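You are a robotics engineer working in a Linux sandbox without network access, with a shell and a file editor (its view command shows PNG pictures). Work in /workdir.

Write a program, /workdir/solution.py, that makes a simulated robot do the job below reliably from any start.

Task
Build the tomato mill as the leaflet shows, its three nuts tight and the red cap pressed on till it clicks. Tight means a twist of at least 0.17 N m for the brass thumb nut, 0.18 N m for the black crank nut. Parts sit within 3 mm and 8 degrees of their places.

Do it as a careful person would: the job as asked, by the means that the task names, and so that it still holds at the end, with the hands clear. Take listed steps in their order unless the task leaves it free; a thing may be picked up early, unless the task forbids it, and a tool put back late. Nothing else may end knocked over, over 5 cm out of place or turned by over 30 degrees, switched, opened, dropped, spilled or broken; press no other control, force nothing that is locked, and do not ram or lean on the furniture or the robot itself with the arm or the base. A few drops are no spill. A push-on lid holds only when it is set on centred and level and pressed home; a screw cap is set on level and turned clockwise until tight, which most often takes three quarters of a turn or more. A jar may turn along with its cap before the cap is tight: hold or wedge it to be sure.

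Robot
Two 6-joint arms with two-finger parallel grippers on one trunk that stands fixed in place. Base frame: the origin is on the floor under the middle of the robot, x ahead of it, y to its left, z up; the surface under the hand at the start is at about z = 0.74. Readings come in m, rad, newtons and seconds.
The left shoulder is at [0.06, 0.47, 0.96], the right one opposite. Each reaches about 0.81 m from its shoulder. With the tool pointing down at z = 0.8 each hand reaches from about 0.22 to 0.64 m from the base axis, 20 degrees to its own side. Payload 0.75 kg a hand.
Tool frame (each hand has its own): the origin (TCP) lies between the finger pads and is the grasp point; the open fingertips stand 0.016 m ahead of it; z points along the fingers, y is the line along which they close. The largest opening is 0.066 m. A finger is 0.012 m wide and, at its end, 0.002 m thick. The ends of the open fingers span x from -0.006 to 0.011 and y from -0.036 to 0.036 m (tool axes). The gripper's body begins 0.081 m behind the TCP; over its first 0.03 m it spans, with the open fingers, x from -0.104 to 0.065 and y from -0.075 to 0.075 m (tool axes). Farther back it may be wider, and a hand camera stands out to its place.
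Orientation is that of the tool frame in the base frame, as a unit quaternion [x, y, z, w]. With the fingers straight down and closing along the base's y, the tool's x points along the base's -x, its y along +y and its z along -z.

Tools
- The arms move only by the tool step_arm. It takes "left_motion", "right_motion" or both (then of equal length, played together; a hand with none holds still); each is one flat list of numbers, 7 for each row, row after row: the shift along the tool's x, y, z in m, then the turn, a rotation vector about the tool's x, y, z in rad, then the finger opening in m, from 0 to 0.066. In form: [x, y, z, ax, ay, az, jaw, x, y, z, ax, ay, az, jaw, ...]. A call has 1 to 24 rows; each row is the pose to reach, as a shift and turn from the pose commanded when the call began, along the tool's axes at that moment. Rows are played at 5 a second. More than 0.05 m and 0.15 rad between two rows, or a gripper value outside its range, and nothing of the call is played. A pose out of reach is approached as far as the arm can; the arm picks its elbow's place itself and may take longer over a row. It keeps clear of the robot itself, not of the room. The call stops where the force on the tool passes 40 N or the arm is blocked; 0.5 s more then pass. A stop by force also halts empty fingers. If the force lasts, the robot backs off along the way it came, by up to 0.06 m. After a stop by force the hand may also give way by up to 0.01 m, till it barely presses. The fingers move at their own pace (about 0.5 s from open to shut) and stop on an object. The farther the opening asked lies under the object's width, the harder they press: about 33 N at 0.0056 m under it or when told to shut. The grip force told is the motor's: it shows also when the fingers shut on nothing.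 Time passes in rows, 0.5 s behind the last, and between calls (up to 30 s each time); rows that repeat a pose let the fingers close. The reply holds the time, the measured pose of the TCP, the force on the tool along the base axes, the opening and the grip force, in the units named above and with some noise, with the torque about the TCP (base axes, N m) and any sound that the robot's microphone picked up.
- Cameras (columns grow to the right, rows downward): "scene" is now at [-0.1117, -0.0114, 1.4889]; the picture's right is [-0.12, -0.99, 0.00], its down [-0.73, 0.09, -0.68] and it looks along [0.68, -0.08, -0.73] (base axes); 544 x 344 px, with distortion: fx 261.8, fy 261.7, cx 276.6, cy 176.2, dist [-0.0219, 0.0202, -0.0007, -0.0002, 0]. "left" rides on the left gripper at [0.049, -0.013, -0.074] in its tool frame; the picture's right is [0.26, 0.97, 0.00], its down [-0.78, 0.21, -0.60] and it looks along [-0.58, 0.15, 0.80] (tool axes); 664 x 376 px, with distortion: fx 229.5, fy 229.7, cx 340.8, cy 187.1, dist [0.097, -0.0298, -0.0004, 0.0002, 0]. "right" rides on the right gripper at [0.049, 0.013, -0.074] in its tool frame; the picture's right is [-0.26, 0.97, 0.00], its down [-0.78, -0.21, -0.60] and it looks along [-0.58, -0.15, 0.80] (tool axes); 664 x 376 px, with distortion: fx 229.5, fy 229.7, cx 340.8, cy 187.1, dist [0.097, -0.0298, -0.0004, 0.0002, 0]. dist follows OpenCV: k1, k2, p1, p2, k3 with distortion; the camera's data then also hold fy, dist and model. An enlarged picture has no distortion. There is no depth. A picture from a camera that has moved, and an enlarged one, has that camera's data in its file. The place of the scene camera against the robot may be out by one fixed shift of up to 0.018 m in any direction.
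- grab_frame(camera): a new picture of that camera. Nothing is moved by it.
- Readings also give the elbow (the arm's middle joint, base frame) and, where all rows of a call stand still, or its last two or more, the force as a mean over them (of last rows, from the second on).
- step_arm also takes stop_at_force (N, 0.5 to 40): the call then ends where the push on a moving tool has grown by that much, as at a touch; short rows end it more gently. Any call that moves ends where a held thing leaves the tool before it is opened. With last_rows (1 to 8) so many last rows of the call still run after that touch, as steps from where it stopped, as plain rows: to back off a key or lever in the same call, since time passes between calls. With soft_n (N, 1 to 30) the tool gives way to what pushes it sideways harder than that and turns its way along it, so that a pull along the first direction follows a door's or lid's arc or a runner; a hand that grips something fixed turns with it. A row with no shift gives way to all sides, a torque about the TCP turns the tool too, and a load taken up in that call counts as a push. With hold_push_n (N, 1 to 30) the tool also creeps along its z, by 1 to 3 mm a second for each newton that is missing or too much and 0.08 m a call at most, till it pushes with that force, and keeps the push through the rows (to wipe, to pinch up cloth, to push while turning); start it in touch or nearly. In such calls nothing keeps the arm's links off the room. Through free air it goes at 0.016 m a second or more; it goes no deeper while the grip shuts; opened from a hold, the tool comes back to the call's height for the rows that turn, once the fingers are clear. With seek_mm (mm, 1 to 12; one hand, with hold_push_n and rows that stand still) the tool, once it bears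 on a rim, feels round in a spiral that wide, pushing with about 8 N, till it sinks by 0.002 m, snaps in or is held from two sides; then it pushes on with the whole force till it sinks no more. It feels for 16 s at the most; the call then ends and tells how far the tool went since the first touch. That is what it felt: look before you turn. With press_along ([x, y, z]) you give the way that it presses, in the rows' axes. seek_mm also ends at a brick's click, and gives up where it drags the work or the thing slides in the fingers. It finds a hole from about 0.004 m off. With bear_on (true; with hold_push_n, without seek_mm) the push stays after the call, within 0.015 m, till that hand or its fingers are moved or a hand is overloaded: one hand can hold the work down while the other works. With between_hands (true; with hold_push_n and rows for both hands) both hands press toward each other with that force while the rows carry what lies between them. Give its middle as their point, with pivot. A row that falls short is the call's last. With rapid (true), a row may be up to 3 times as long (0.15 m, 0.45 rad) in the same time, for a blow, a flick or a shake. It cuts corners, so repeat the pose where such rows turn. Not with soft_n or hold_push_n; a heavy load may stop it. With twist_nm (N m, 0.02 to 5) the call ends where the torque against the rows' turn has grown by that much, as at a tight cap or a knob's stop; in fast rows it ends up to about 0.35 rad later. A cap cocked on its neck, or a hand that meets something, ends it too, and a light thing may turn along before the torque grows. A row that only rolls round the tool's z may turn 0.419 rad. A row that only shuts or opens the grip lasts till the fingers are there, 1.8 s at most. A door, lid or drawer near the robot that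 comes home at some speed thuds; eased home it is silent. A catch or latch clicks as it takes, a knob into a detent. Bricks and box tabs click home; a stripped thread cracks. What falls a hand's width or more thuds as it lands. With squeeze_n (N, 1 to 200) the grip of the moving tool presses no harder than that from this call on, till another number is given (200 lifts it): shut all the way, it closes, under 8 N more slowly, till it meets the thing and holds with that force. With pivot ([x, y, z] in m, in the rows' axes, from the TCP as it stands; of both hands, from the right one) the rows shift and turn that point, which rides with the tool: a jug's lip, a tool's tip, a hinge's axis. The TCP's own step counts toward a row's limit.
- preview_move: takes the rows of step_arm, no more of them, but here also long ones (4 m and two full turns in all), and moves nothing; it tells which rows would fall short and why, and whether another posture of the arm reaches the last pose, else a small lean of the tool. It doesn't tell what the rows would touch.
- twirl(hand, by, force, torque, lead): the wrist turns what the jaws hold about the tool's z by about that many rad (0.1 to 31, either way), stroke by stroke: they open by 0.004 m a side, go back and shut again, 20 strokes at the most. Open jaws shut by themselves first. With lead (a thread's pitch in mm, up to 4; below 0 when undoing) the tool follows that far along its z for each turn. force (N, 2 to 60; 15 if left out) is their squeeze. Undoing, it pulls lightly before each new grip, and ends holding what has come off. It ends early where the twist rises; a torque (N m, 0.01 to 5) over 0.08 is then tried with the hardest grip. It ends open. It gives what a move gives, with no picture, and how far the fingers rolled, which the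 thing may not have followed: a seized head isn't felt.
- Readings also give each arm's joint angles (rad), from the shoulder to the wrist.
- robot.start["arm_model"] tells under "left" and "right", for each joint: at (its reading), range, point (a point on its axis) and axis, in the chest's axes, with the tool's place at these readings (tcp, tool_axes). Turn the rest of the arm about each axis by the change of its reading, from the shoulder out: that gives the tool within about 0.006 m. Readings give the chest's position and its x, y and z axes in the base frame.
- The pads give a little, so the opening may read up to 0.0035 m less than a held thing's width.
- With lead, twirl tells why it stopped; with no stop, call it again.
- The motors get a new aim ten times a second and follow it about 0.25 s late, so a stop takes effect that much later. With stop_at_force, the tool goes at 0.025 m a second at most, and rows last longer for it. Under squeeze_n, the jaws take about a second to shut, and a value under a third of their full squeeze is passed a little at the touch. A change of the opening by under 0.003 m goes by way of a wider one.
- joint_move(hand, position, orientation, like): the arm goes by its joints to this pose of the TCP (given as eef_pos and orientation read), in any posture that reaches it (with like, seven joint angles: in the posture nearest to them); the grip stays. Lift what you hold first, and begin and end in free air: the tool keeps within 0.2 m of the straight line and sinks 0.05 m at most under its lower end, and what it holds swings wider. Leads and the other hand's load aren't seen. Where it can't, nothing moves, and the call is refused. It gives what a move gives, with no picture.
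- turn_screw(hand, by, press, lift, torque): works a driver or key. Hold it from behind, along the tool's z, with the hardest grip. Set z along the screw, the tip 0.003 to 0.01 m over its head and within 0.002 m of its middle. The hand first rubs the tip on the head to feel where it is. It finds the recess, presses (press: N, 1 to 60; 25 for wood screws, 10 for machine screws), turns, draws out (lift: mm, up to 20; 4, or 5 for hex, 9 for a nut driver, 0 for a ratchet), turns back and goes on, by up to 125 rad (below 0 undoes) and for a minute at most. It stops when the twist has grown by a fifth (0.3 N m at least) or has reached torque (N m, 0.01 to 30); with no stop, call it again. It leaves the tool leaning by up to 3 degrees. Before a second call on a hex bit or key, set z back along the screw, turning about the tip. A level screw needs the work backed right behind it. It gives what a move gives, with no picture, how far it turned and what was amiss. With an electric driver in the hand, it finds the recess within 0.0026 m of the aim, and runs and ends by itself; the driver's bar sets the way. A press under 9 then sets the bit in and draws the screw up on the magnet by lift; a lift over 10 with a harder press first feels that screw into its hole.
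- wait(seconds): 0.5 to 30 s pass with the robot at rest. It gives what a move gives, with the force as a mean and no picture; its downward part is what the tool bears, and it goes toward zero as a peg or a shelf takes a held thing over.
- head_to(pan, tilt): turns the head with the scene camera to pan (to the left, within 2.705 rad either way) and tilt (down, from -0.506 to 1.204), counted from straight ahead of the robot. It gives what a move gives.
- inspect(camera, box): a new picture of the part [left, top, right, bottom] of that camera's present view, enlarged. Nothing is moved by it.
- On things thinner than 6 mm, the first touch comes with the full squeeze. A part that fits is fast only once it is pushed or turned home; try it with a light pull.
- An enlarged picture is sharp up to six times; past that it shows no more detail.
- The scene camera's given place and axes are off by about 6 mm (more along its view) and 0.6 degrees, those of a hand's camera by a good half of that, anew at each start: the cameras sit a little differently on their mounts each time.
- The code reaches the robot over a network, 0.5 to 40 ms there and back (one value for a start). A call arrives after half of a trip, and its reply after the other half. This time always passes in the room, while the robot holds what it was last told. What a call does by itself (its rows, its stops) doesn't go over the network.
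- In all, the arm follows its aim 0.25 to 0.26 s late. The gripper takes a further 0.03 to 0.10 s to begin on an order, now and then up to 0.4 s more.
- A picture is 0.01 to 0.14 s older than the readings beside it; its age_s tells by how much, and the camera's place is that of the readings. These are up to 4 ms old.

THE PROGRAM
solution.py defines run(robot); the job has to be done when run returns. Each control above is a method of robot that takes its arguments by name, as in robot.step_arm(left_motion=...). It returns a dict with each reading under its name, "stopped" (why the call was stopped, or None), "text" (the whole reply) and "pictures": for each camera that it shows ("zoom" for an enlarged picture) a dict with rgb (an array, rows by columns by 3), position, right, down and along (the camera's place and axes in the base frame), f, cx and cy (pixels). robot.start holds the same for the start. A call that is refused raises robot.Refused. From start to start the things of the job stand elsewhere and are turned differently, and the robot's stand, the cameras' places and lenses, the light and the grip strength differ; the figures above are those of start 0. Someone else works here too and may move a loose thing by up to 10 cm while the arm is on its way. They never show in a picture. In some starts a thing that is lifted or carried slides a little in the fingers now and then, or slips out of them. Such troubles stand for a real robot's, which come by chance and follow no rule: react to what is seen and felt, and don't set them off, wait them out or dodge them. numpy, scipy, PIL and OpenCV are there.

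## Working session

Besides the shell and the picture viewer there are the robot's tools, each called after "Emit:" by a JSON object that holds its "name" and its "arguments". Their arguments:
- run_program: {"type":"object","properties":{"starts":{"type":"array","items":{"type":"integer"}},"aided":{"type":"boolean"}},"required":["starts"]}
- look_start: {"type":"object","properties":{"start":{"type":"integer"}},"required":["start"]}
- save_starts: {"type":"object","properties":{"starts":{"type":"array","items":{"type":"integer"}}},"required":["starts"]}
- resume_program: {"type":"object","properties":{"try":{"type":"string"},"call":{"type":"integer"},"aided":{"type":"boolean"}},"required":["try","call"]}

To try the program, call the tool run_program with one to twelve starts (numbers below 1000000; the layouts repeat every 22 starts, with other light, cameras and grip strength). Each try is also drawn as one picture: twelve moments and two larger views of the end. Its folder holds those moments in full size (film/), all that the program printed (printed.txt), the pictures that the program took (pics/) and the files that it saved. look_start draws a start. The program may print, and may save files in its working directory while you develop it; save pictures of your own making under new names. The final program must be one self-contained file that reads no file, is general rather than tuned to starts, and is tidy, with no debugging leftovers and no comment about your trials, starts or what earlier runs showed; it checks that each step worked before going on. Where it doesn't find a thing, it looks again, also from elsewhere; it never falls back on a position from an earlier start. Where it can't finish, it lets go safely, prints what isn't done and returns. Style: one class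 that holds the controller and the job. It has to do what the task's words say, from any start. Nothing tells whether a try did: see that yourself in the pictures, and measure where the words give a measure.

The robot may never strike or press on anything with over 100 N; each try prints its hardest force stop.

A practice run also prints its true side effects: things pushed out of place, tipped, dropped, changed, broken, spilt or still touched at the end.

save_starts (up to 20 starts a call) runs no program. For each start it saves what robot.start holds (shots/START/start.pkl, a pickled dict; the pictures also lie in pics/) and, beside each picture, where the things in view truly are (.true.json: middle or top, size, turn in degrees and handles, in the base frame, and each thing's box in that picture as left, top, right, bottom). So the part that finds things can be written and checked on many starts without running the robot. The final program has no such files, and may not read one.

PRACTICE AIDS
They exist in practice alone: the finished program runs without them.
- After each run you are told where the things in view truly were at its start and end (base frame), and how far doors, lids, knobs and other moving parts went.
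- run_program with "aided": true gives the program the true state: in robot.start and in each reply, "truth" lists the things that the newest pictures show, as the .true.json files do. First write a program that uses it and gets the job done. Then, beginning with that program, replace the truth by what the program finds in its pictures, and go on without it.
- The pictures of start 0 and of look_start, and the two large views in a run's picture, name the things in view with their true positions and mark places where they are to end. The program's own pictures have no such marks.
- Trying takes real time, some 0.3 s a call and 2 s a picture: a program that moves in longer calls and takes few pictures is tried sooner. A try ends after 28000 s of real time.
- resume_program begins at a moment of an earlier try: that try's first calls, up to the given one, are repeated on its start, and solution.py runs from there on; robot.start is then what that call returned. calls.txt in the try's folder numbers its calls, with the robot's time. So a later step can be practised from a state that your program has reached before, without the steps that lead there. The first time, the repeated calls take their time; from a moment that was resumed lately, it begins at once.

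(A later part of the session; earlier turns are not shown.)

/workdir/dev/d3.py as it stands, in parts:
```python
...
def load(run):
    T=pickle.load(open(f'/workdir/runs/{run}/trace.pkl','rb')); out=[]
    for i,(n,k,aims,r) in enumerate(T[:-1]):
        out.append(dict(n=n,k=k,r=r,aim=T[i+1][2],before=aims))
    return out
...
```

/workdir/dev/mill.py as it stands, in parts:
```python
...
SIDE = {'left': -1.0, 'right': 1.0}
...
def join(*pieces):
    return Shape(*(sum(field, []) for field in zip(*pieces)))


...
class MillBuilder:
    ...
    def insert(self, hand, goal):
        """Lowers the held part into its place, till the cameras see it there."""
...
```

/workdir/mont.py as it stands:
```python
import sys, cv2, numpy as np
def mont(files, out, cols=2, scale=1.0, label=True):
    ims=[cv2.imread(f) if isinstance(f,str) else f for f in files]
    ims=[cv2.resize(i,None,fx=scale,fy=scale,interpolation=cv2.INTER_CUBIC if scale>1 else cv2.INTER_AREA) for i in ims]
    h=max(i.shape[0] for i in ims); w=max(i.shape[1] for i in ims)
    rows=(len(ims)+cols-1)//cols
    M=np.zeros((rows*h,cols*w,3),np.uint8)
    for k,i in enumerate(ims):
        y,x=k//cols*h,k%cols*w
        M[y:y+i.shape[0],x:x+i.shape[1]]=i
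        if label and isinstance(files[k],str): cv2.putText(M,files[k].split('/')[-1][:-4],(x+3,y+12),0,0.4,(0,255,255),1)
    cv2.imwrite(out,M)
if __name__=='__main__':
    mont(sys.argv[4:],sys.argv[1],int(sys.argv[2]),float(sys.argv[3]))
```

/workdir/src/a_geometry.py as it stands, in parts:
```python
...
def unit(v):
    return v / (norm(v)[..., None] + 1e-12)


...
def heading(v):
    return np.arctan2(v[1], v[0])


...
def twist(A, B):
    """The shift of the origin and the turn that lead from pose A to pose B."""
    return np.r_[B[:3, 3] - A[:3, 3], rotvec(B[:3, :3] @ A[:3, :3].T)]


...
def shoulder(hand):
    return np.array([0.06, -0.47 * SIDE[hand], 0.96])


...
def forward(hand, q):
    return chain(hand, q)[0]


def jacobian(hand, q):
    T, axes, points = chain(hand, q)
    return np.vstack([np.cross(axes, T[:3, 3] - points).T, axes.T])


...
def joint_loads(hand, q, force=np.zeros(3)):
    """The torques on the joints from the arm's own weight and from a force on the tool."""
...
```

```bash
cd /workdir; W=600 ./lg 022_start12 1122 1280 | grep -v " see "
```

```text
1123  back_off right
1126  put_down right [ 583. -207.1 740. ] 0.0419
1133  mount grip
1133  fetch grip
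1133  pick grip right G(tilt 0.30)
1143  settle 4 [ 1.1 1.2 1.6 0.1 -0.1 0. ]
1145  settle 1 [ 0.1 0.7 1. 0.1 0.2 -0.2]
1148  -> T(0.1 right G(tilt 0.30))
1148  approach right [ 0. -0. 0.]
1155  seen off [ 2.5 0.3 65.1] tilt 0.3 yaw 19.9 F [-3.5 -5.5 -2.1] w 23.9
1155  -> .
1155  insert right .
1158  seen off [-0.2 -1.3 53.5] tilt 0.1 yaw 19.4 F [3.1 6.7 1.3] w 23.9
1159  settle 1 [-0.5 0. 0.9 0.4 -0.2 -0.1]
1178  sink off [ 0.7 0.4 51.4] tilt 0.4 yaw 19.9 F [-3.4 -4.1 -1.5] w 23.9 :: v0.7,0.5,51.3|2 v0.5,0.7,50.8|2 v0.0,-0.8,47.2|-1 0.8,0.2,46.8|0 0.8,0.8,46.3|0 0.8,0.9,46.1|1 -0.4,-0.4,44.8|-0 v2.0,-0.2,43.8|0 v0.5,0.3,43.5|-0 v-0.5,0.6,43.5|-0 v3.4,-0.8,43.2|-0 v-0.5,-0.6,43.1|0 v2.3,-0.5,43.3|2 v1.2,-0.0,43.1|4 W1.7,1.1,42.9|5 W0.8,0.7,42.9|7 W2.1,0.9,42.8|6 :: off [ 2.1 0.9 42.8] tilt 0.5 yaw 19.9 F [ 0. -1.8 5.5] w 23.9
1180  seen off [ 2. 0.8 42.9] tilt 0.6 yaw 19.9 F [ 0. -1.8 5.5] w 23.9
1201  sink off [ 3.1 0.4 43.1] tilt 0.8 yaw 19.9 F [1. 2.3 1.5] w 23.9 :: v1.7,1.7,41.8|1 v0.3,0.5,39.4|0 v0.7,-0.2,34.0|2 v1.1,1.5,33.5|1 v0.8,0.1,29.0|1 v0.7,1.2,27.2|0 v0.3,1.0,24.3|2 v1.6,0.2,19.9|1 v2.1,1.1,19.3|1 v0.2,1.4,16.2|-0 v2.5,0.1,16.1|-0 v0.6,1.8,14.1|2 v2.1,0.2,11.1|2 v1.1,1.2,11.0|2 v0.4,0.5,8.5|1 v0.5,-0.3,5.4|1 v0.1,0.1,1.1|1 v1.3,0.7,-1.0|1 v1.6,1.5,-1.5|4 v1.0,2.4,-2.1|5 :: off [ 1. 2.4 -2.1] tilt 0.7 yaw 19.9 F [-1.8 -2.3 4.6] w 23.9
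1203  seen off [ 0.4 2.1 -2.2] tilt 0.1 yaw 20.1 F [-1.8 -2.3 4.6] w 23.9
1208  SITS grip off [-0.4 1.9 -3. ] tilt 2.9 yaw 20.9
1208  mount cap
1208  fetch cap
1208  pick cap right G(tilt 0.30)
1220  settle 5 [-1.1 1. -0.4 0.5 -0.3 0.3]
1229  settle 8 [ 0.6 0.8 -0. 0.2 -0.4 -0.2]
1232  -> T(0.3 right G(tilt 0.30))
1232  approach right [-0. 0. 0.]
1240  seen off [ 5. 0.8 33.8] tilt 2.8 yaw -11.0 F [-2.5 -4.1 -0.5] w 16.7
1240  -> .
1240  insert right .
1243  seen off [ 2.7 -2.5 19.4] tilt 0.8 yaw -11.3 F [-1.6 -2. 0.6] w 16.7
1250  settle 7 [ 0.3 -0.5 0.5 0.1 -0.3 -0.2]
1261  sink off [ 3.6 -4.8 13.8] tilt 1.7 yaw -10.6 F [-3.4 -6.7 -2.1] w 16.7 :: v0.8,-1.4,13.9|0 v0.4,-0.9,13.0|-0 v0.3,-0.8,12.9|2 v0.9,0.4,12.5|1 -0.3,-1.5,9.6|-0 -0.0,0.1,8.1|1 v2.6,-1.0,7.6|1 v1.1,-1.6,6.5|2 v1.0,0.5,6.7|2 :: off [1. 0.5 6.7] tilt 0.5 yaw -10.2 F [0.4 0.9 2. ] w 16.7
1263  seen off [ 0.6 -0.2 6.8] tilt 3.8 yaw -10.3 F [0.4 0.9 2. ] w 16.7
1263  press right
1264  off [ 1.1 -0.5 5.5] tilt 3.8 yaw -10.5 F [3. 6.9 8.8] w 16.7
1265  off [ 1. -0.8 5.4] tilt 3.8 yaw -10.8 F [2.4 4.7 9.6] w 16.7
1266  off [ 0.9 -1.1 5.6] tilt 3.8 yaw -10.9 F [ 1.7 6. 12. ] w 16.7
1267  off [ 0.4 -2.4 5.5] tilt 3.8 yaw -11.2 F [ 1.7 5. 14.1] w 16.7
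1268  off [-0.4 -4.1 4.9] tilt 4.4 yaw -11.4 F [ 2.9 6.3 15.7] w 16.7
1269  off [ -3.6 -11.1 -5.6] tilt 6.2 yaw -11.5 F [-0.4 -1. 7.5] w 17.4
1270  off [-10.5 -25.1 -39.7] tilt 11.1 yaw -11.4 F [ 0.4 -0.3 1. ] w 16.7
1271  off [-14.3 -27.3 -44.6] tilt 12.4 yaw -11.0 F [-0.3 3.5 19.2] w 16.7
1272  off [-14.1 -27.9 -45. ] tilt 12.9 yaw -10.8 F [ 4.3 10.8 28.8] w 16.7
1272  -> False
1277  NOT SITS cap off [ 5.6 -4.7 -5.5] tilt 1.0 yaw -10.5
1277  TROUBLE Trouble the cap does not sit in its place
1277  back_off left
1279  back_off right
```

```bash
cd /workdir; o=runs/022_start12/ov; ls $o | awk '$0>="1178" && $0<="1280"' | tr '\n' ' '; W=250 ./lg 022_start12 1179 1180;  W=250 ./lg 022_start12 1202 1208; W=250 ./lg 022_start12 1241 1263 | grep see
```

```text
1179_right.jpg 1180_left.jpg 1202_right.jpg 1203_left.jpg 1207_left.jpg 1208_right.jpg 1212_right.jpg 1213_right.jpg 1215_right.jpg 1232_right.jpg 1237_right.jpg 1238_left.jpg 1239_right.jpg 1240_left.jpg 1242_right.jpg 1243_left.jpg 1262_right.jpg 1263_left.jpg 1276_left.jpg 1277_right.jpg 1179  see r grip*0 0.83/210 ; hopper 0.97/118 ; bridge 0.96/25 ; brass 0.76/94 0.6 1 -1.6 0 0 0; NO crank 0.38/87
1180  see l hopper 0.82/124 ; rotor 0.50/68 -0.8 -0.6 0.1 -0 0.1 -0; bridge 0.88/309 0.8 1.2 0.2 -0.1 -0.3 0; brass 0.92/79 -0.4 -7 -2 0 0 0; NO crank 0.32/213 -0.5 1.2 0 -0.1 -0.3 0.3; black 0.79/113 -0.6 -1.7 -0.7 -0 0.1 0.1; grip*0 0.90/146
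1180  seen off [ 2. 0.8 42.9] tilt 0.6 yaw 19.9 F [ 0. -1.8 5.5] w 23.9
1202  see r grip*0 0.83/174 ; stand 0.77/22 ; hopper 0.96/107 ; bridge 0.82/80 ; brass 0.89/46 1 1.9 -1.8 0 -0 -0; NO crank 0.86/196 -0.1 0.3 0.4 0.8 -0 -1; black 0.77/39 0.5 -0.5 -0.8 0.1 0 -0.2
1203  see l hopper 0.86/370 ; rotor 0.65/95 ; bridge 0.94/377 0.9 1.9 0.8 0.1 -0.5 0.1; brass 0.78/80 -1.2 -4.2 -2.8 0 -0.1 -0; brass 0.79/29 -1 -9.2 -2.8 0 -0 0; crank 0.92/183 ; black 0.64/33 -0.5 -2.3 -1 0 0 0.1; grip*0 0.93/148 0.2 1.5 0.7 -0 -0 
1203  seen off [ 0.4 2.1 -2.2] tilt 0.1 yaw 20.1 F [-1.8 -2.3 4.6] w 23.9
1207  see l hopper 0.88/417 ; NO rotor 0.49/95 ; bridge 0.93/378 0.6 1.6 1 0.1 -0.6 0.1; brass 0.76/74 -0.8 -1.8 -1.3 0 -0.1 -0; brass 0.92/36 -0.9 -7.3 -2.3 0 -0 0; NO crank 0.86/171 -0.8 1.3 0.1 -0.5 -0.1 -0.5; black 0.84/76 -1.1 -3.2 -1.4 0 -0 -0.
1208  see r stand 0.94/36 ; hopper 1.00/128 ; bridge 0.89/88 ; brass 0.71/103 0.8 1.5 -2.2 0 -0 -0; NO crank 0.88/170 -1.4 0.8 0.8 0.1 -0.5 -0.7; black 0.68/63 0.2 0.6 -0.9 -0.1 0 0; grip*0 0.89/142 -0.5 -0.1 1.5 0.3 0.1 0.4
1208  SITS grip off [-0.4 1.9 -3. ] tilt 2.9 yaw 20.9
1208  mount cap
1208  fetch cap
1208  pick cap right G(tilt 0.30)
1242  see r cap*0 0.93/74 -0.6 -0.5 0.3 -1.5 1 -0.5; hopper 1.00/101 ; brass 0.69/48 0.7 1.2 -1.8 -0.1 0 -0; crank 0.63/73 -0.6 1.1 1 -0.5 -0.2 0; grip 0.77/114 -0.9 -1.3 1.5 0.2 -0.2 -0.8
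1243  see l hopper 0.90/83 ; bridge 0.98/285 ; brass 0.82/93 0.1 -1.9 -0.3 -0.1 -0 0; crank 0.82/100 -0.7 -1.1 -0.7 -0.2 0.2 -0.4; black 0.86/50 -0.2 -5.8 -1.6 -0 -0 -0.2; grip 0.91/127 0.3 2.9 1.1 0.1 -0.2 0; cap*1 1.00/51 -0.1 -6.2 -0.7 1.6 -1.1 0.
1243  seen off [ 2.7 -2.5 19.4] tilt 0.8 yaw -11.3 F [-1.6 -2. 0.6] w 16.7
1262  see r cap*0 0.97/71 -0.2 -0 -0.1 -2 1.2 -0.5; hopper 0.98/103 ; brass 0.75/101 0.2 0.5 -1 -0 0 0; crank 0.84/32 -1 0.2 -0.2 -0.1 -0.3 0.2; grip 0.76/123 -0.9 -1.2 2.3 0.2 0.1 0.2
1263  see l hopper 0.93/126 ; NO rotor 0.31/16 ; bridge 0.99/324 ; brass 0.82/84 0.3 -3.2 -0.9 -0.1 0 0; crank 0.83/121 -0.5 -0.3 0 -0.1 -0.3 -0.8; black 0.84/50 -0.1 -6 -1.8 0 -0 -0.2; grip 0.84/161 0.2 3.6 1.2 0.1 -0.2 -0.3; cap*1 0.86/78 -0.2 2.9 
1263  seen off [ 0.6 -0.2 6.8] tilt 3.8 yaw -10.3 F [0.4 0.9 2. ] w 16.7
```

```bash
cd /workdir; o=runs/022_start12/ov; python mont.py v/a.jpg 3 0.6 $o/1179_right.jpg $o/1180_left.jpg $o/1202_right.jpg $o/1203_left.jpg $o/1207_left.jpg $o/1243_left.jpg $o/1262_right.jpg $o/1263_left.jpg $o/1276_left.jpg
```

```text
(no output)
```

View /workdir/v/a.jpg

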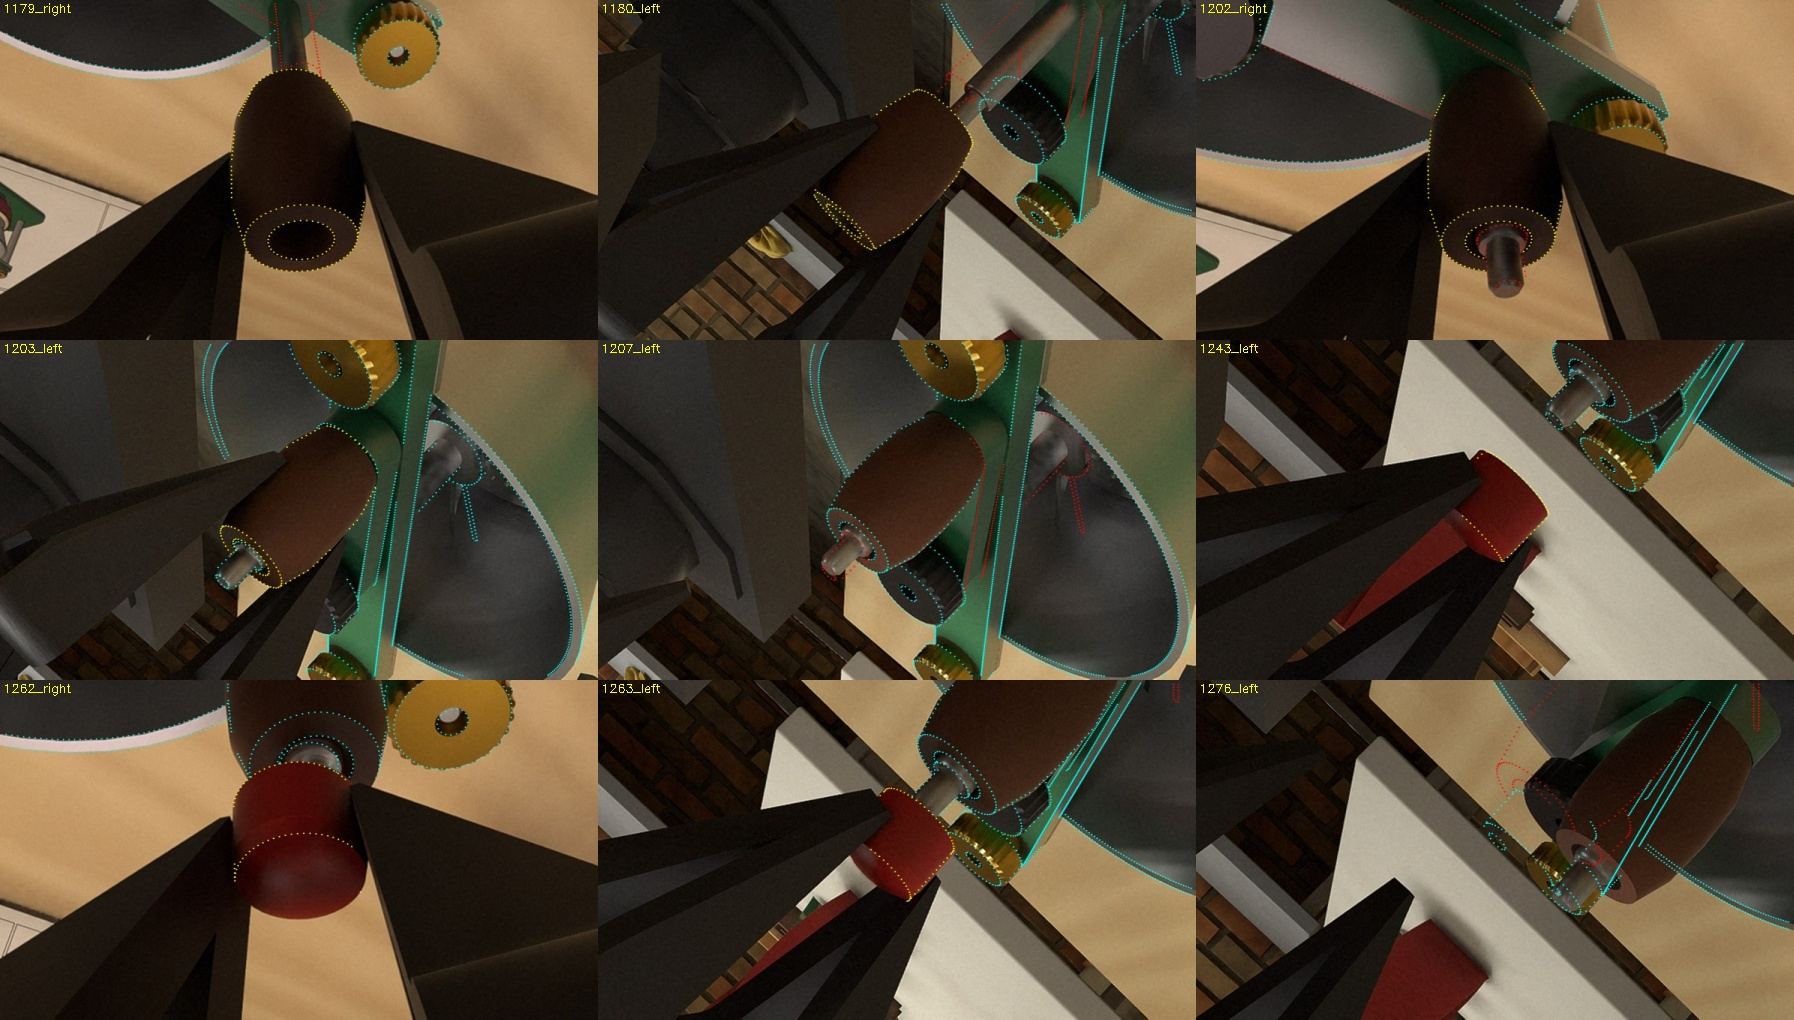

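```bash
cd /workdir; cat dev/d3.py | head -30; cat > dev/k1.py <<'E'
import sys; sys.path.insert(0,'/workdir/dev')
from data import *
import pickle
for run in ['022_start0','022_start1','022_start6','022_start12','022_start18','022_start3']:
    tr=pickle.load(open('/workdir/runs/%s/trace.pkl'%run,'rb'))
    for hand in SIDE:
        L=[];Tq=[];G=[]
        for (n,k,aims,r),(n2,k2,aims2,r2) in zip(tr,tr[1:]):
            if hand+'_joint angles' not in r or r.get('stopped'): continue
            q=np.delete(np.array(r[hand+'_joint angles']),2)
            J=jacobian(hand,q); w=np.r_[r[hand+'_contact_force'],r[hand+'_ft_torque']]
            L.append(aims2[hand]-q); Tq.append(-J.T@w); G.append(joint_loads(hand,q))
        L,Tq,G=map(np.array,(L,Tq,G)); out=[]
        for j in range(6):
            A=np.c_[Tq[:,j],G[:,j],np.ones(len(L))]; c=np.linalg.lstsq(A,L[:,j],rcond=None)[0]; res=L[:,j]-A@c
            out.append('%5.1f %5.1f (%.1f)'%(c[0]*1e3,c[1]*1e3,res.std()*1e3))
        print(run[4:].ljust(8),hand[0],' | '.join(out))
E
python dev/k1.py
```

```text
from data import *
def load(run):
    T=pickle.load(open(f'/workdir/runs/{run}/trace.pkl','rb')); out=[]
    for i,(n,k,aims,r) in enumerate(T[:-1]):
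        out.append(dict(n=n,k=k,r=r,aim=T[i+1][2],before=aims))
    return out
if __name__=='__main__':
  for run,h,ns in [('022_start0','right',[141,143,145]),('022_start0','right',[163,209]),('022_start6','right',[133,135,137,152])]:
    for e in load(run):
        if e['n'] in ns:
            r=e['r']
            for h in SIDE:
                if norm(np.array(r[h+'_contact_force']))>5:
                    q=np.delete(np.array(r[h+'_joint angles']),2); W=np.r_[r[h+'_contact_force'],r[h+'_ft_torque']]; tau=jacobian(h,q).T@W; lag=e['aim'][h]-q
                    print(run,e['n'],h,'q',q.round(2),'lag',(lag*1000).round(),'tau',tau.round(2),'W',W,'tcp lag',(twist(forward(h,q),forward(h,e['aim'][h]))[:3]*1000).round())
start0   l  -3.2   0.0 (11.2) |   4.2  -2.6 (11.1) |  -5.0   3.8 (18.0) |   7.7  23.5 (9.0) |   7.1 -16.3 (9.6) |  56.3  -6.1 (9.2)
start0   r  11.1   0.0 (13.8) |   4.9  -0.3 (11.1) |   2.7  -4.3 (9.5) |  15.2  -6.6 (12.0) |   3.4   6.7 (7.1) |  70.9 -147.5 (12.7)
start1   l  -0.0   0.0 (5.4) |   1.1  -0.9 (2.9) |   1.0 -33.7 (4.8) |   1.6  15.3 (2.3) |   2.4 -18.1 (2.8) |  33.3 598.3 (5.2)
start1   r  -2.0   0.0 (4.6) |  12.7  -0.3 (7.8) |   4.2   3.9 (5.2) |   3.4  11.2 (5.1) |   2.0 -21.2 (4.2) |  22.5 130.8 (4.9)
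start6   l  -2.0   0.0 (14.2) |   3.3  -1.0 (6.0) |  -1.9  -3.8 (9.2) |  20.3  15.5 (13.4) |   7.4   5.7 (5.9) | 101.9 -339.5 (12.2)
start6   r   9.4   0.0 (8.2) |   5.1  -0.9 (8.0) |   2.6  -9.3 (6.4) |  17.3   2.3 (9.8) |   4.1   4.3 (5.4) |  88.6 -46.9 (9.5)
start12  l  -5.9   0.0 (10.4) |   3.8  -1.7 (12.2) |  -1.5  -5.8 (15.8) |   9.7   9.1 (10.0) |   5.3 -13.3 (8.8) |  80.6 -59.6 (8.3)
start12  r   7.5   0.0 (7.0) |   3.8  -0.4 (7.9) |   2.6  -0.1 (8.6) |   9.6 -11.6 (9.2) |   3.6  -9.9 (5.5) |  45.4 -17.4 (8.1)
start18  l  -0.3   0.0 (7.3) |   3.2  -2.7 (8.2) |  -1.0  -1.4 (13.9) |  19.6  14.2 (10.7) |   5.1   9.3 (8.5) |  78.3 -28.5 (13.3)
start18  r   0.8   0.0 (8.0) |   4.3  -0.3 (8.1) |   1.7  -0.4 (9.0) |  13.0   2.1 (9.9) |   3.8  -3.3 (6.8) | 106.7 -33.2 (10.2)
start3   l   9.7   0.0 (7.7) |   3.2  -1.0 (7.1) |   1.1  -4.3 (7.7) |   1.0   0.3 (9.3) |   4.3  -4.9 (5.2) |  43.3 -16.3 (9.1)
start3   r   4.7   0.0 (7.6) |   5.3  -0.7 (6.5) |  -0.0 -13.6 (7.1) |   9.6 -11.9 (10.6) |   6.4  -0.4 (5.2) |  65.7 -137.0 (10.9)
```

```bash
cd /workdir; cat > dev/k2.py <<'E'
import sys; sys.path.insert(0,'/workdir/dev')
from d3 import *
np.set_printoptions(linewidth=200,suppress=True)
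def show(run,h,ns):
    for e in load(run):
        if e['n'] in ns and h+'_joint angles' in e['r']:
            r=e['r']; q=np.delete(np.array(r[h+'_joint angles']),2); W=np.r_[r[h+'_contact_force'],r[h+'_ft_torque']]; tau=-jacobian(h,q).T@W; lag=e['aim'][h]-q
            print(e['n'],'q',q.round(3),'lag',(lag*1000).round(),'tau',tau.round(2),'F',W[:3],'tcp',(twist(forward(h,q),forward(h,e['aim'][h]))[:3]*1000).round(), 'w',r[h+'_opening'],r['stopped'] and 'STOP')
if __name__=='__main__':
    show(sys.argv[1],sys.argv[2],range(int(sys.argv[3]),int(sys.argv[4])+1))
E
python dev/k2.py 022_start12 right 1259 1274; python dev/k2.py 022_start0 right 896 908; W=200 ./lg 022_start1 49 200 | grep -E "push|stopped" | head -8
```

```text
1259 q [1.03 0.6  1.02 0.   1.25 0.05] lag [-2.  5.  5. -7. -4. 11.] tau [-0.24  0.81  0.85 -0.06  0.41  0.01] F [0.5 1.6 1.4] tcp [ 2. -2. -5.] w 0.0167 None
1260 q [1.03 0.6  1.02 0.01 1.26 0.06] lag [-2.  8.  1.  3. -7.  6.] tau [0.3  0.83 0.63 0.17 0.17 0.04] F [0.8 0.2 1.5] tcp [ 1.  1. -5.] w 0.0167 None
1261 q [1.03 0.6  1.02 0.01 1.25 0.06] lag [-2. 11.  1. -2. -7. -1.] tau [-0.04  1.11  0.88 -0.08  0.26 -0.04] F [0.4 0.9 2. ] tcp [ 2.  0. -6.] w 0.0167 None
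1264 q [1.03 0.6  1.03 0.01 1.24 0.06] lag [ -2.  11.  12. -13.   4.  14.] tau [-0.62  5.02  4.7  -0.27  1.93  0.03] F [3.  6.9 8.8] tcp [  1.  -5. -10.] w 0.0167 None
1265 q [ 1.03  0.6   1.03 -0.    1.24  0.07] lag [ -5.  17.  20. -10.   2.   8.] tau [-0.25  5.58  4.62 -0.1   1.65  0.03] F [2.4 4.7 9.6] tcp [  2.  -7. -17.] w 0.0167 None
1266 q [ 1.03  0.59  1.04 -0.02  1.23  0.07] lag [-5. 26. 17. -6. 10. 11.] tau [-0.97  6.89  5.58 -0.29  1.87  0.02] F [ 1.7  6.  12. ] tcp [  0.  -7. -21.] w 0.0167 None
1267 q [ 1.04  0.59  1.06 -0.03  1.22  0.09] lag [-6. 36. 19. -6. 14.  6.] tau [-0.71  8.25  6.33 -0.19  2.01  0.04] F [ 1.7  5.  14.1] tcp [  0.  -9. -28.] w 0.0167 None
1268 q [ 1.04  0.58  1.06 -0.04  1.22  0.09] lag [-6. 38. 30. -5.  6.  9.] tau [-0.47  8.99  7.11 -0.02  2.26  0.03] F [ 2.9  6.3 15.7] tcp [ -0. -10. -32.] w 0.0167 None
1269 q [ 1.04  0.58  1.09 -0.05  1.23  0.1 ] lag [ -4.  40.  16. -10.   5.  12.] tau [0.06 4.3  2.46 0.13 0.26 0.04] F [-0.4 -1.   7.5] tcp [  1.  -7. -28.] w 0.0174 None
1270 q [ 1.05  0.62  1.14 -0.06  1.24  0.11] lag [-5. 14.  4. -6.  1. 11.] tau [0.2  0.58 0.35 0.12 0.06 0.07] F [ 0.4 -0.3  1. ] tcp [ 2. -3. -9.] w 0.0167 None
1271 q [ 1.06  0.62  1.15 -0.08  1.24  0.11] lag [-13.  48.  43.   1.   2.  12.] tau [-1.21 10.76  7.09  0.12  1.28  0.1 ] F [-0.3  3.5 19.2] tcp [ -2. -17. -39.] w 0.0167 None
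1272 q [ 1.06  0.62  1.15 -0.1   1.24  0.12] lag [-9. 60. 51.  6. 11. 14.] tau [-1.11 16.19 12.21  0.62  3.06  0.13] F [ 4.3 10.8 28.8] tcp [ -7. -20. -48.] w 0.0167 None
1273 q [ 1.07  0.62  1.16 -0.11  1.24  0.12] lag [ -5.  -7.   4.  -8. -13.  18.] tau [-0.15 -0.35 -0.31 -0.08 -0.14  0.02] F [-0.4 -0.2 -0.5] tcp [ 4. -0.  3.] w 0.0167 None
1274 q [ 1.07  0.62  1.16 -0.11  1.24  0.12] lag [ -9.  -7.   6.  -8. -10.  16.] tau [-0.75 -0.85  0.54 -0.29  0.84  0.03] F [ 1.2  4.6 -1.9] tcp [ 6. -2.  2.] w 0.0357 None
896 q [ 0.95  0.61  1.14 -0.03  1.46 -2.71] lag [ -1. -14. -13.   3.   2.  19.] tau [-0.24 -1.21 -0.99 -0.04 -0.24  0.06] F [-1.1 -0.9 -2.3] tcp [ 2.  3. 11.] w 0.038 None
897 q [ 0.92  0.61  1.13 -0.04  1.5  -0.61] lag [-1. -0.  0. -0. -0.  1.] tau [-0.25  0.32  0.98 -0.07  0.68 -0.03] F [1.7 3.1 0.4] tcp [ 0. -0.  0.] w 0.0 STOP
898 q [ 0.92  0.61  1.13 -0.04  1.51 -0.62] lag [ -3. -16.  -3.   1.  -7.  17.] tau [-0.36 -0.6   0.21 -0.16  0.47  0.06] F [ 1.   2.3 -1.3] tcp [2. 1. 9.] w 0.0 None
899 q [ 0.9   0.61  1.12 -0.05  1.48 -2.69] lag [ 22. -13.   4.  10.  19. -12.] tau [ 2.09 -0.4   2.55  0.73  2.46 -0.32] F [10.5  7.1 -1.7] tcp [-13.   5.   6.] w 0.0382 None
901 q [ 0.9   0.59  1.15 -0.05  1.46 -2.63] lag [61. -4. 12. 31. -4. 15.] tau [ 4.37  1.83  2.7   1.83  1.38 -0.03] F [11.4  0.2  3.2] tcp [-30.  20.  -2.] w 0.037 None
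902 q [ 0.9   0.59  1.15 -0.05  1.45 -2.63] lag [78. 25. -1. 35.  9.  6.] tau [ 6.01  3.04  1.12  2.28 -0.57 -0.16] F [ 7.3 -9.4  6.1] tcp [-38.  26. -12.] w 0.0368 None
903 q [ 0.9   0.59  1.15 -0.05  1.45 -2.63] lag [96. 27. -2. 38.  9.  5.] tau [ 7.01  3.41  1.71  2.65 -0.24 -0.17] F [ 9.9 -9.4  6.7] tcp [-46.  31. -13.] w 0.0364 None
904 q [ 0.9   0.6   1.14 -0.06  1.47 -2.63] lag [112.  23.  10.  46.  -3.   4.] tau [ 8.44  5.21  2.77  3.24 -0.26 -0.1 ] F [ 12.4 -11.   10.3] tcp [-54.  36. -15.] w 0.0358 None
905 q [ 0.9   0.6   1.13 -0.06  1.47 -2.63] lag [122.  31.   1.  53.   8.   4.] tau [ 9.13  4.59  1.82  3.45 -0.73 -0.13] F [ 11.7 -13.9   9.1] tcp [-60.  39. -16.] w 0.0358 None
906 q [ 0.9   0.61  1.12 -0.06  1.47 -2.63] lag [-0.  0.  0.  0.  1.  0.] tau [ 0.05  1.55  1.96 -0.03  0.9  -0.03] F [3.1 3.7 2.8] tcp [-0. -0. -0.] w 0.0378 STOP
907 q [ 0.9   0.61  1.12 -0.07  1.47 -2.63] lag [-0.  0. -2.  2.  2.  0.] tau [ 0.76  1.01  1.67  0.27  0.93 -0.07] F [4.2 2.9 1.7] tcp [-0.  0.  0.] w 0.038 None
908 q [ 0.9   0.61  1.12 -0.07  1.47 -2.63] lag [-0.  1. -2.  2.  2.  0.] tau [-0.19  1.33  2.   -0.03  1.09  0.01] F [3.2 4.4 2.2] tcp [-0.  0. -0.] w 0.038 None
142  ! stopped in row 11 (right hand): the arm was blocked; the commanded pose is now the measured one
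142  push 28 short [-81.3 57.7 -0. ] F [-1.2 -0.2 0.3] w 14.7
158  ! stopped in row 10 (right hand): the arm was blocked; the commanded pose is now the measured one
158  push 28 short [-81.4 57.8 -0. ] F [-1.8 1.9 0.4] w 14.7
174  ! stopped in row 10 (right hand): the arm was blocked; the commanded pose is now the measured one
174  push 28 short [-81.4 57.8 -0.1] F [-0.7 -0.8 0.2] w 14.7
190  ! stopped in row 10 (right hand): the arm was blocked; the commanded pose is now the measured one
190  push 28 short [-81.5 57.5 -0.1] F [-0.4 -2.2 0.7] w 14.7
```

```bash
cd /workdir; cat > dev/k3.py <<'E'
import sys,re; sys.path.insert(0,'/workdir/dev')
from d3 import *
np.set_printoptions(linewidth=200,suppress=True)
for run in ['022_start0','022_start1','022_start3','022_start6','022_start12','022_start18']:
    ns=[int(l.split()[0]) for l in open('/workdir/runs/%s/log.txt'%run) if ' push ' in l and 'short' in l]
    E={e['n']:e for e in load(run)}
    d,_=pickle.load(open(glob.glob('/workdir/runs/%s/ck_*survey*'%run)[0],'rb')); S=d['parts']['stand'].pose
    print(run,'stand',S[:2,3].round(3),'yaw %.0f'%np.degrees(heading(S[:3,0])))
    for n in ns[:12]:
        r=E[n]['r']; h=min(SIDE,key=lambda h:r[h+'_opening']); q=np.delete(np.array(r[h+'_joint angles']),2); F=np.array(r[h+'_contact_force']); p=np.array(r[h+'_eef_pos'])
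        prev=E[max(k for k in E if k<n)]['r']; mv=p-prev[h+'_eef_pos']
        rad=unit((p-shoulder(h))*[1,1,0]); tan=np.cross(Z,rad)
        print('  ',n,h[0],'p',p.round(3),'moved r,t %.0f %.0f'%(mv@rad*1e3,mv@tan*1e3),'F r,t,z %.0f %.0f %.0f'%(F@rad,F@tan,F[2]),'lag',((E[n]['aim'][h]-q)*1e3).round(),'w',r[h+'_opening'],'STOP' if r['stopped'] else '')
E
sed -i 's/import sys,re/import sys,re,glob/' dev/k3.py; python dev/k3.py
```

```text
022_start0 stand [ 0.47 -0.09] yaw 84
   141 r p [0.41 0.01 0.81] moved r,t -31 66 F r,t,z 6 -11 -3 lag [113. -33.  14. -13. -23.  20.] w 0.0146 
   143 r p [0.4  0.01 0.81] moved r,t -2 11 F r,t,z 0 -14 -1 lag [123. -30.   7.  -9. -32.  13.] w 0.0148 
   145 r p [0.4  0.02 0.81] moved r,t -0 3 F r,t,z 5 2 -1 lag [ 0.  0. -1. -0. -0. -0.] w 0.0146 STOP
   163 r p [ 0.38 -0.15  0.81] moved r,t -45 61 F r,t,z 3 -7 -6 lag [ 67. -24.  -9.  -9.   2.   0.] w 0.0146 
   209 l p [0.32 0.02 0.81] moved r,t -23 -52 F r,t,z 7 5 -4 lag [ 64. -28.  21.   8. -12.   2.] w 0.0148 
022_start1 stand [ 0.47 -0.14] yaw 106
   142 r p [ 0.43 -0.05  0.8 ] moved r,t 0 0 F r,t,z -1 1 0 lag [ 0. -1. -1. -0. -1.  1.] w 0.0147 STOP
   158 r p [ 0.43 -0.05  0.8 ] moved r,t 0 0 F r,t,z 0 3 0 lag [ 0. -0.  0.  1.  0.  0.] w 0.0147 STOP
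   174 r p [ 0.43 -0.05  0.8 ] moved r,t 0 0 F r,t,z -1 0 0 lag [-0.  0. -1. -1. -0.  0.] w 0.0147 STOP
   190 r p [ 0.43 -0.05  0.8 ] moved r,t 0 -0 F r,t,z -2 -1 1 lag [-0.  0.  0.  0. -0.  0.] w 0.0147 STOP
   205 r p [ 0.43 -0.05  0.8 ] moved r,t 0 0 F r,t,z -0 1 2 lag [ 0.  1. -0.  0. -0. -0.] w 0.0147 STOP
   220 r p [ 0.43 -0.05  0.8 ] moved r,t 0 -0 F r,t,z 1 2 2 lag [ 0. -0. -0.  0. -0.  1.] w 0.0147 STOP
   234 r p [ 0.43 -0.05  0.8 ] moved r,t 0 0 F r,t,z -1 0 0 lag [-0. -1. -1. -0.  0.  0.] w 0.0147 STOP
   249 r p [ 0.43 -0.05  0.8 ] moved r,t 0 -0 F r,t,z -1 3 2 lag [-1.  1. -0. -1.  0. -0.] w 0.0147 STOP
   264 r p [ 0.43 -0.05  0.8 ] moved r,t 0 0 F r,t,z 0 3 2 lag [ 0.  0. -1.  0. -0.  0.] w 0.0147 STOP
   278 r p [ 0.43 -0.05  0.8 ] moved r,t 0 0 F r,t,z 1 3 1 lag [-0.  1.  0.  0. -1.  1.] w 0.0147 STOP
   296 r p [ 0.43 -0.05  0.8 ] moved r,t 0 -0 F r,t,z 1 2 2 lag [-0. -0. -1. -1.  0.  0.] w 0.0147 STOP
   311 r p [ 0.43 -0.05  0.8 ] moved r,t -0 0 F r,t,z -2 -0 0 lag [-1.  1.  1.  1.  0.  1.] w 0.0147 STOP
022_start3 stand [ 0.45 -0.  ] yaw 85
   133 l p [0.37 0.07 0.79] moved r,t -31 -82 F r,t,z -6 13 1 lag [ 91.  -8.  -6.   5. -18.  -1.] w 0.0148 
   135 l p [0.36 0.07 0.79] moved r,t -1 -6 F r,t,z -4 12 1 lag [ 91. -20.   5.   3. -30.  -5.] w 0.0148 
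   153 l p [0.29 0.04 0.8 ] moved r,t -12 -94 F r,t,z 13 8 -6 lag [ 68. -14.  23.   4.  13.   1.] w 0.0107 
022_start6 stand [ 0.54 -0.21] yaw 170
   133 r p [ 0.39 -0.13  0.79] moved r,t 6 79 F r,t,z 4 -16 0 lag [ 93. -18.  26.  29.   4.  -6.] w 0.0083 
   135 r p [ 0.38 -0.13  0.79] moved r,t -1 8 F r,t,z -5 -14 2 lag [ 95.   2.  12.  29.   7. -13.] w 0.0067 
   137 r p [ 0.38 -0.12  0.79] moved r,t -1 5 F r,t,z 2 -16 0 lag [ 95.  -5.  16.  30.  12. -11.] w 0.0057 
   152 r p [ 0.34 -0.07  0.8 ] moved r,t 27 94 F r,t,z -6 -15 -5 lag [103. -17. -16.  15.  -9.   3.] w 0.0149 
   169 r p [ 0.49 -0.16  0.79] moved r,t -7 15 F r,t,z -0 2 -0 lag [ 1.  1. -0.  0. -0.  0.] w 0.0147 STOP
   185 r p [ 0.48 -0.16  0.8 ] moved r,t -4 12 F r,t,z -3 4 1 lag [ 0.  0. -0.  0.  1. -0.] w 0.0147 STOP
   200 r p [ 0.47 -0.15  0.8 ] moved r,t -3 11 F r,t,z -3 3 0 lag [ 0. -1. -0.  0.  0.  0.] w 0.0147 STOP
022_start12 stand [ 0.42 -0.06] yaw 96
   146 r p [ 0.39 -0.15  0.79] moved r,t -24 31 F r,t,z 3 -8 -2 lag [ 82. -28.   7.  17. -14.  -3.] w 0.0149 
   148 r p [ 0.38 -0.15  0.79] moved r,t -0 1 F r,t,z -5 -13 -0 lag [ 90. -26. -12.  17. -19.  -8.] w 0.0146 
   150 r p [ 0.37 -0.14  0.79] moved r,t -2 16 F r,t,z -13 -11 -3 lag [ 71. -26.  -8.  -2. -27.  -8.] w 0.0149 
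   173 l p [0.35 0.06 0.8 ] moved r,t -45 -43 F r,t,z 20 9 4 lag [ 56.  10.  42. -36.  19.   7.] w 0.0149 
022_start18 stand [0.4  0.04] yaw 89
   97 l p [0.37 0.08 0.79] moved r,t 43 -63 F r,t,z -16 5 0 lag [ 66.  -7.  -7.  41. -14.  -7.] w 0.0115 
   115 r p [ 0.35 -0.12  0.79] moved r,t -36 20 F r,t,z 17 2 -8 lag [  3. -28.  28.  13.  13.   7.] w 0.0147 
```

```bash
cd /workdir; cat src/c_vision.py
```

```text
# ---------------------------------------------------------------- pictures
# A body is a pair of a shape and its pose. Screens are bodies that only hide others.

def make_picture(rgb, f, centre, eye):
    """An undistorted picture; eye is the camera's pose in the frame that bodies are given in."""
    log = np.log(cv2.GaussianBlur(rgb.astype(np.float32), (0, 0), 0.8) + 14)
    grey = log.mean(axis=2, keepdims=True)
    return SimpleNamespace(rgb=rgb, f=f, centre=np.array(centre), eye=eye, size=np.array(rgb.shape[1::-1]),
                           image=grey + 2.0 * cv2.GaussianBlur(log - grey, (0, 0), 0.7), half=None, field=None)


def halved(picture):
    if picture.half is None:
        picture.half = make_picture(cv2.pyrDown(picture.rgb), picture.f / 2, picture.centre / 2, None)
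    picture.half.eye = picture.eye
    return picture.half


def project(picture, P):
    C = apply(inv(picture.eye), P)
    return picture.centre + picture.f * C[..., :2] / np.maximum(C[..., 2:], 1e-4), C[..., 2]


def on_plane(picture, uv, z):
    """Where the rays through the pixels uv meet the level plane at height z."""
    ray = ((np.asarray(uv) - picture.centre) / picture.f) @ picture.eye[:3, :2].T + picture.eye[:3, 2]
    return picture.eye[:3, 3] + ray * (z - picture.eye[2, 3]) / np.minimum(ray[..., 2:], -1e-3)


def outline(picture, bodies, screens=(), pixels=5.0, margin=3):
    """The bodies' visible edge points: in space, in the picture, and their normals there."""
    eye, found = picture.eye[:3, 3], []
    for shape, T in bodies:
        local = apply(inv(T), eye)
        depth = max(0.05, min(norm(P[0] - local) for P, _ in shape.curves))
        P, tangent = edges(shape, local, pixels * depth / picture.f)
        found.append((apply(T, P), tangent @ T[:3, :3].T))
    P, tangent = (np.vstack(x) for x in zip(*found))
    uv, depth = project(picture, P)
    along = (project(picture, P + 1e-4 * tangent)[0] - uv) * depth[:, None] / (1e-4 * picture.f)
    keep = (depth > 0.02) & np.all((uv > margin) & (uv < picture.size - 1 - margin), axis=1) & (norm(along) > 0.25)
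    for group, slack in ((bodies, 0.2 * MM), (screens, -1.0 * MM)):
        for shape, T in group:
            if keep.any():
                keep[keep] = ~hidden(shape, apply(inv(T), P[keep]), apply(inv(T), eye), slack)
    return P[keep], uv[keep], unit(along[keep])[:, ::-1] * [1, -1]


def steps_across(picture, uv, normal, reach=7):
    """Strength and sub-pixel offset of the picture's edges along each normal."""
    s = np.arange(-reach - 2, reach + 3)
    line, side = uv[:, None] + s[:, None] * normal[:, None], (normal[:, ::-1] * [1, -1])[:, None]
    profile = sum(cv2.remap(picture.image, (line + k * side).astype(np.float32), None, cv2.INTER_LINEAR,
                            borderMode=cv2.BORDER_REPLICATE) for k in (-1.5, 0, 1.5)) / 3
    slope = norm(profile[:, 2:] - profile[:, :-2])
    a, b, c = slope[:, :-2], slope[:, 1:-1], slope[:, 2:]
    peak, strength = (b > a) & (b >= c), np.maximum(b - 0.035, 0)
    offset = s[2:-2] + np.where(peak, 0.5 * (a - c) / np.minimum(a - 2 * b + c, -1e-9), 0)
    return np.where(peak, strength / (strength + 0.1), 0), offset


Fit = namedtuple('Fit', 'move information share count')


def fit(pictures, bodies, pivot, prior, screens=(), reaches=(6, 4, 3, 2), start=np.zeros(6)):
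    """Moves the bodies as one, about the pivot, till their edges meet those of the pictures.

    prior is the covariance of the move. share tells how many of the count edge points were met."""
    move, stiffness = np.array(start, float), np.linalg.inv(prior)
    for reach in reaches:
        moved, terms = [(shape, nudged(T, move, pivot)) for shape, T in bodies], []
        scale = 2 ** max(0, int(np.ceil(np.log2(reach / 6))))
        for picture in pictures:
            for _ in range(scale.bit_length() - 1):
                picture = halved(picture)
            P, uv, normal = outline(picture, moved, screens)
            if len(P) >= 4:
                C = apply(inv(picture.eye), P)
                slope = np.c_[normal, -(normal * C[:, :2]).sum(1) / C[:, 2]] * (picture.f / C[:, 2:])
                slope = slope @ picture.eye[:3, :3].T
                terms.append((np.c_[slope, np.cross(P - pivot - move[:3], slope)], *steps_across(picture, uv, normal)))
        if not terms:
            if scale > 1:
                continue
            return Fit(np.zeros(6), np.zeros((6, 6)), 0.0, 0)
        J, strength, offset = (np.vstack(x) for x in zip(*terms))
        step, each = np.zeros(6), np.arange(len(J))
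        for width in reach / scale * np.array([1.0, 0.8, 0.6, 0.5, 0.5]):
            miss = offset - (J @ step)[:, None]
            score = strength * np.exp(-0.5 * (miss / width) ** 2)
            best = each, score.argmax(axis=1)
            weight = score[best] / (1 + (miss[best] / width) ** 2)
            information = J.T @ (J * weight[:, None])
            step = np.linalg.solve(information + stiffness, J.T @ (weight * offset[best]) - stiffness @ move)
        move = np.r_[move[:3] + step[:3], rotvec(rot(step[3:]) @ rot(move[3:]))]
    return Fit(move, information, float(np.mean((np.abs(miss[best]) < 1.2) & (strength[best] > 0.2))), len(J))


def directions(picture):
    """The picture's edge directions as doubled angles, saturating with contrast."""
    if picture.field is None:
        gx, gy = (cv2.Sobel(picture.image, cv2.CV_32F, i, 1 - i, scale=0.25) for i in (1, 0))
        xx, yy, xy = (gx * gx).sum(2), (gy * gy).sum(2), (gx * gy).sum(2)
        picture.field = cv2.GaussianBlur(np.dstack([xx - yy, 2 * xy]) / (xx + yy + 0.15 ** 2)[..., None], (0, 0), 1.0)
    return picture.field


def doubled(normal):
    return np.c_[normal[:, 0] ** 2 - normal[:, 1] ** 2, 2 * normal[:, 0] * normal[:, 1]]


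def agreement(picture, bodies, screens=()):
    """How well the picture's edges run along the bodies' outline, from -1 to 1."""
    _, uv, normal = outline(picture, bodies, screens, pixels=2.5)
    u, v = np.round(uv).astype(int).T
    return float((directions(picture)[v, u] * doubled(normal)).sum() / max(len(uv), 8))


def slide(picture, bodies, reach, screens=(), count=3):
    """The best scores and shifts, in pixels and within reach, of the bodies' outline over the picture."""
    uv, scale = outline(picture, bodies, margin=-reach)[1], 1
    while len(uv) and np.ptp(uv, axis=0).max() / scale > 130 and scale < 4:
        picture, scale = halved(picture), 2 * scale
    reach = int(reach / scale) + 1
    _, uv, normal = outline(picture, bodies, screens, pixels=2.5, margin=-reach // 2)
    if len(uv) < 4:
        return []
    cell, pad = np.round(uv).astype(int), 2 * reach + 2
    low = cell.min(axis=0)
    template = np.zeros((*(np.ptp(cell, axis=0) + 1)[::-1], 2), np.float32)
    np.add.at(template, (cell[:, 1] - low[1], cell[:, 0] - low[0]), doubled(normal) / len(uv))
    u, v = low + pad - reach
    window = np.pad(directions(picture), ((pad, pad), (pad, pad), (0, 0)))[
        v:v + template.shape[0] + 2 * reach, u:u + template.shape[1] + 2 * reach]
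    score = cv2.matchTemplate(window, template, cv2.TM_CCORR)
    v, u = np.nonzero(score >= cv2.dilate(score, np.ones((5, 5), np.uint8)))
    return [(score[v[i], u[i]], (np.array([u[i], v[i]]) - reach) * scale) for i in np.argsort(-score[v, u])[:count]]


def match(picture, bodies, pivot, prior, screens=(), count=3):
    """Like fit, but first searches the picture as far as the prior allows."""
    uv, depth = project(picture, pivot)
    gain = np.c_[np.eye(2), -(uv - picture.centre) / picture.f] @ picture.eye[:3, :3].T * picture.f / max(depth, 0.02)
    blur = gain @ prior[:3, :3] @ gain.T + np.eye(2)
    reach = min(3.0 * np.sqrt(np.linalg.eigvalsh(blur)[1]), 150)
    starts = [np.zeros(2)] + [by for _, by in slide(picture, bodies, int(reach), screens, count)] * bool(reach > 5)
    size = max(norm(apply(T, P) - pivot).max() for shape, T in bodies for P, _ in shape.curves)
    swing = 2.5 * np.sqrt(np.trace(prior[3:, 3:])) * size * picture.f / max(depth, 0.02)
    reaches = [(5, 4, 3, 2, 2)] + [(r, r / 2, r / 2, 6, 4, 3, 2, 2) for r in (12, 24, 48) if r < 1.5 * swing]
    fits = [fit([picture], bodies, pivot, prior, screens, steps, prior[:, :3] @ gain.T @ np.linalg.solve(blur, by))
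            for by in starts for steps in reaches]
    return max(fits, key=lambda found: found.share - 0.003 * found.move @ np.linalg.solve(prior, found.move))
```

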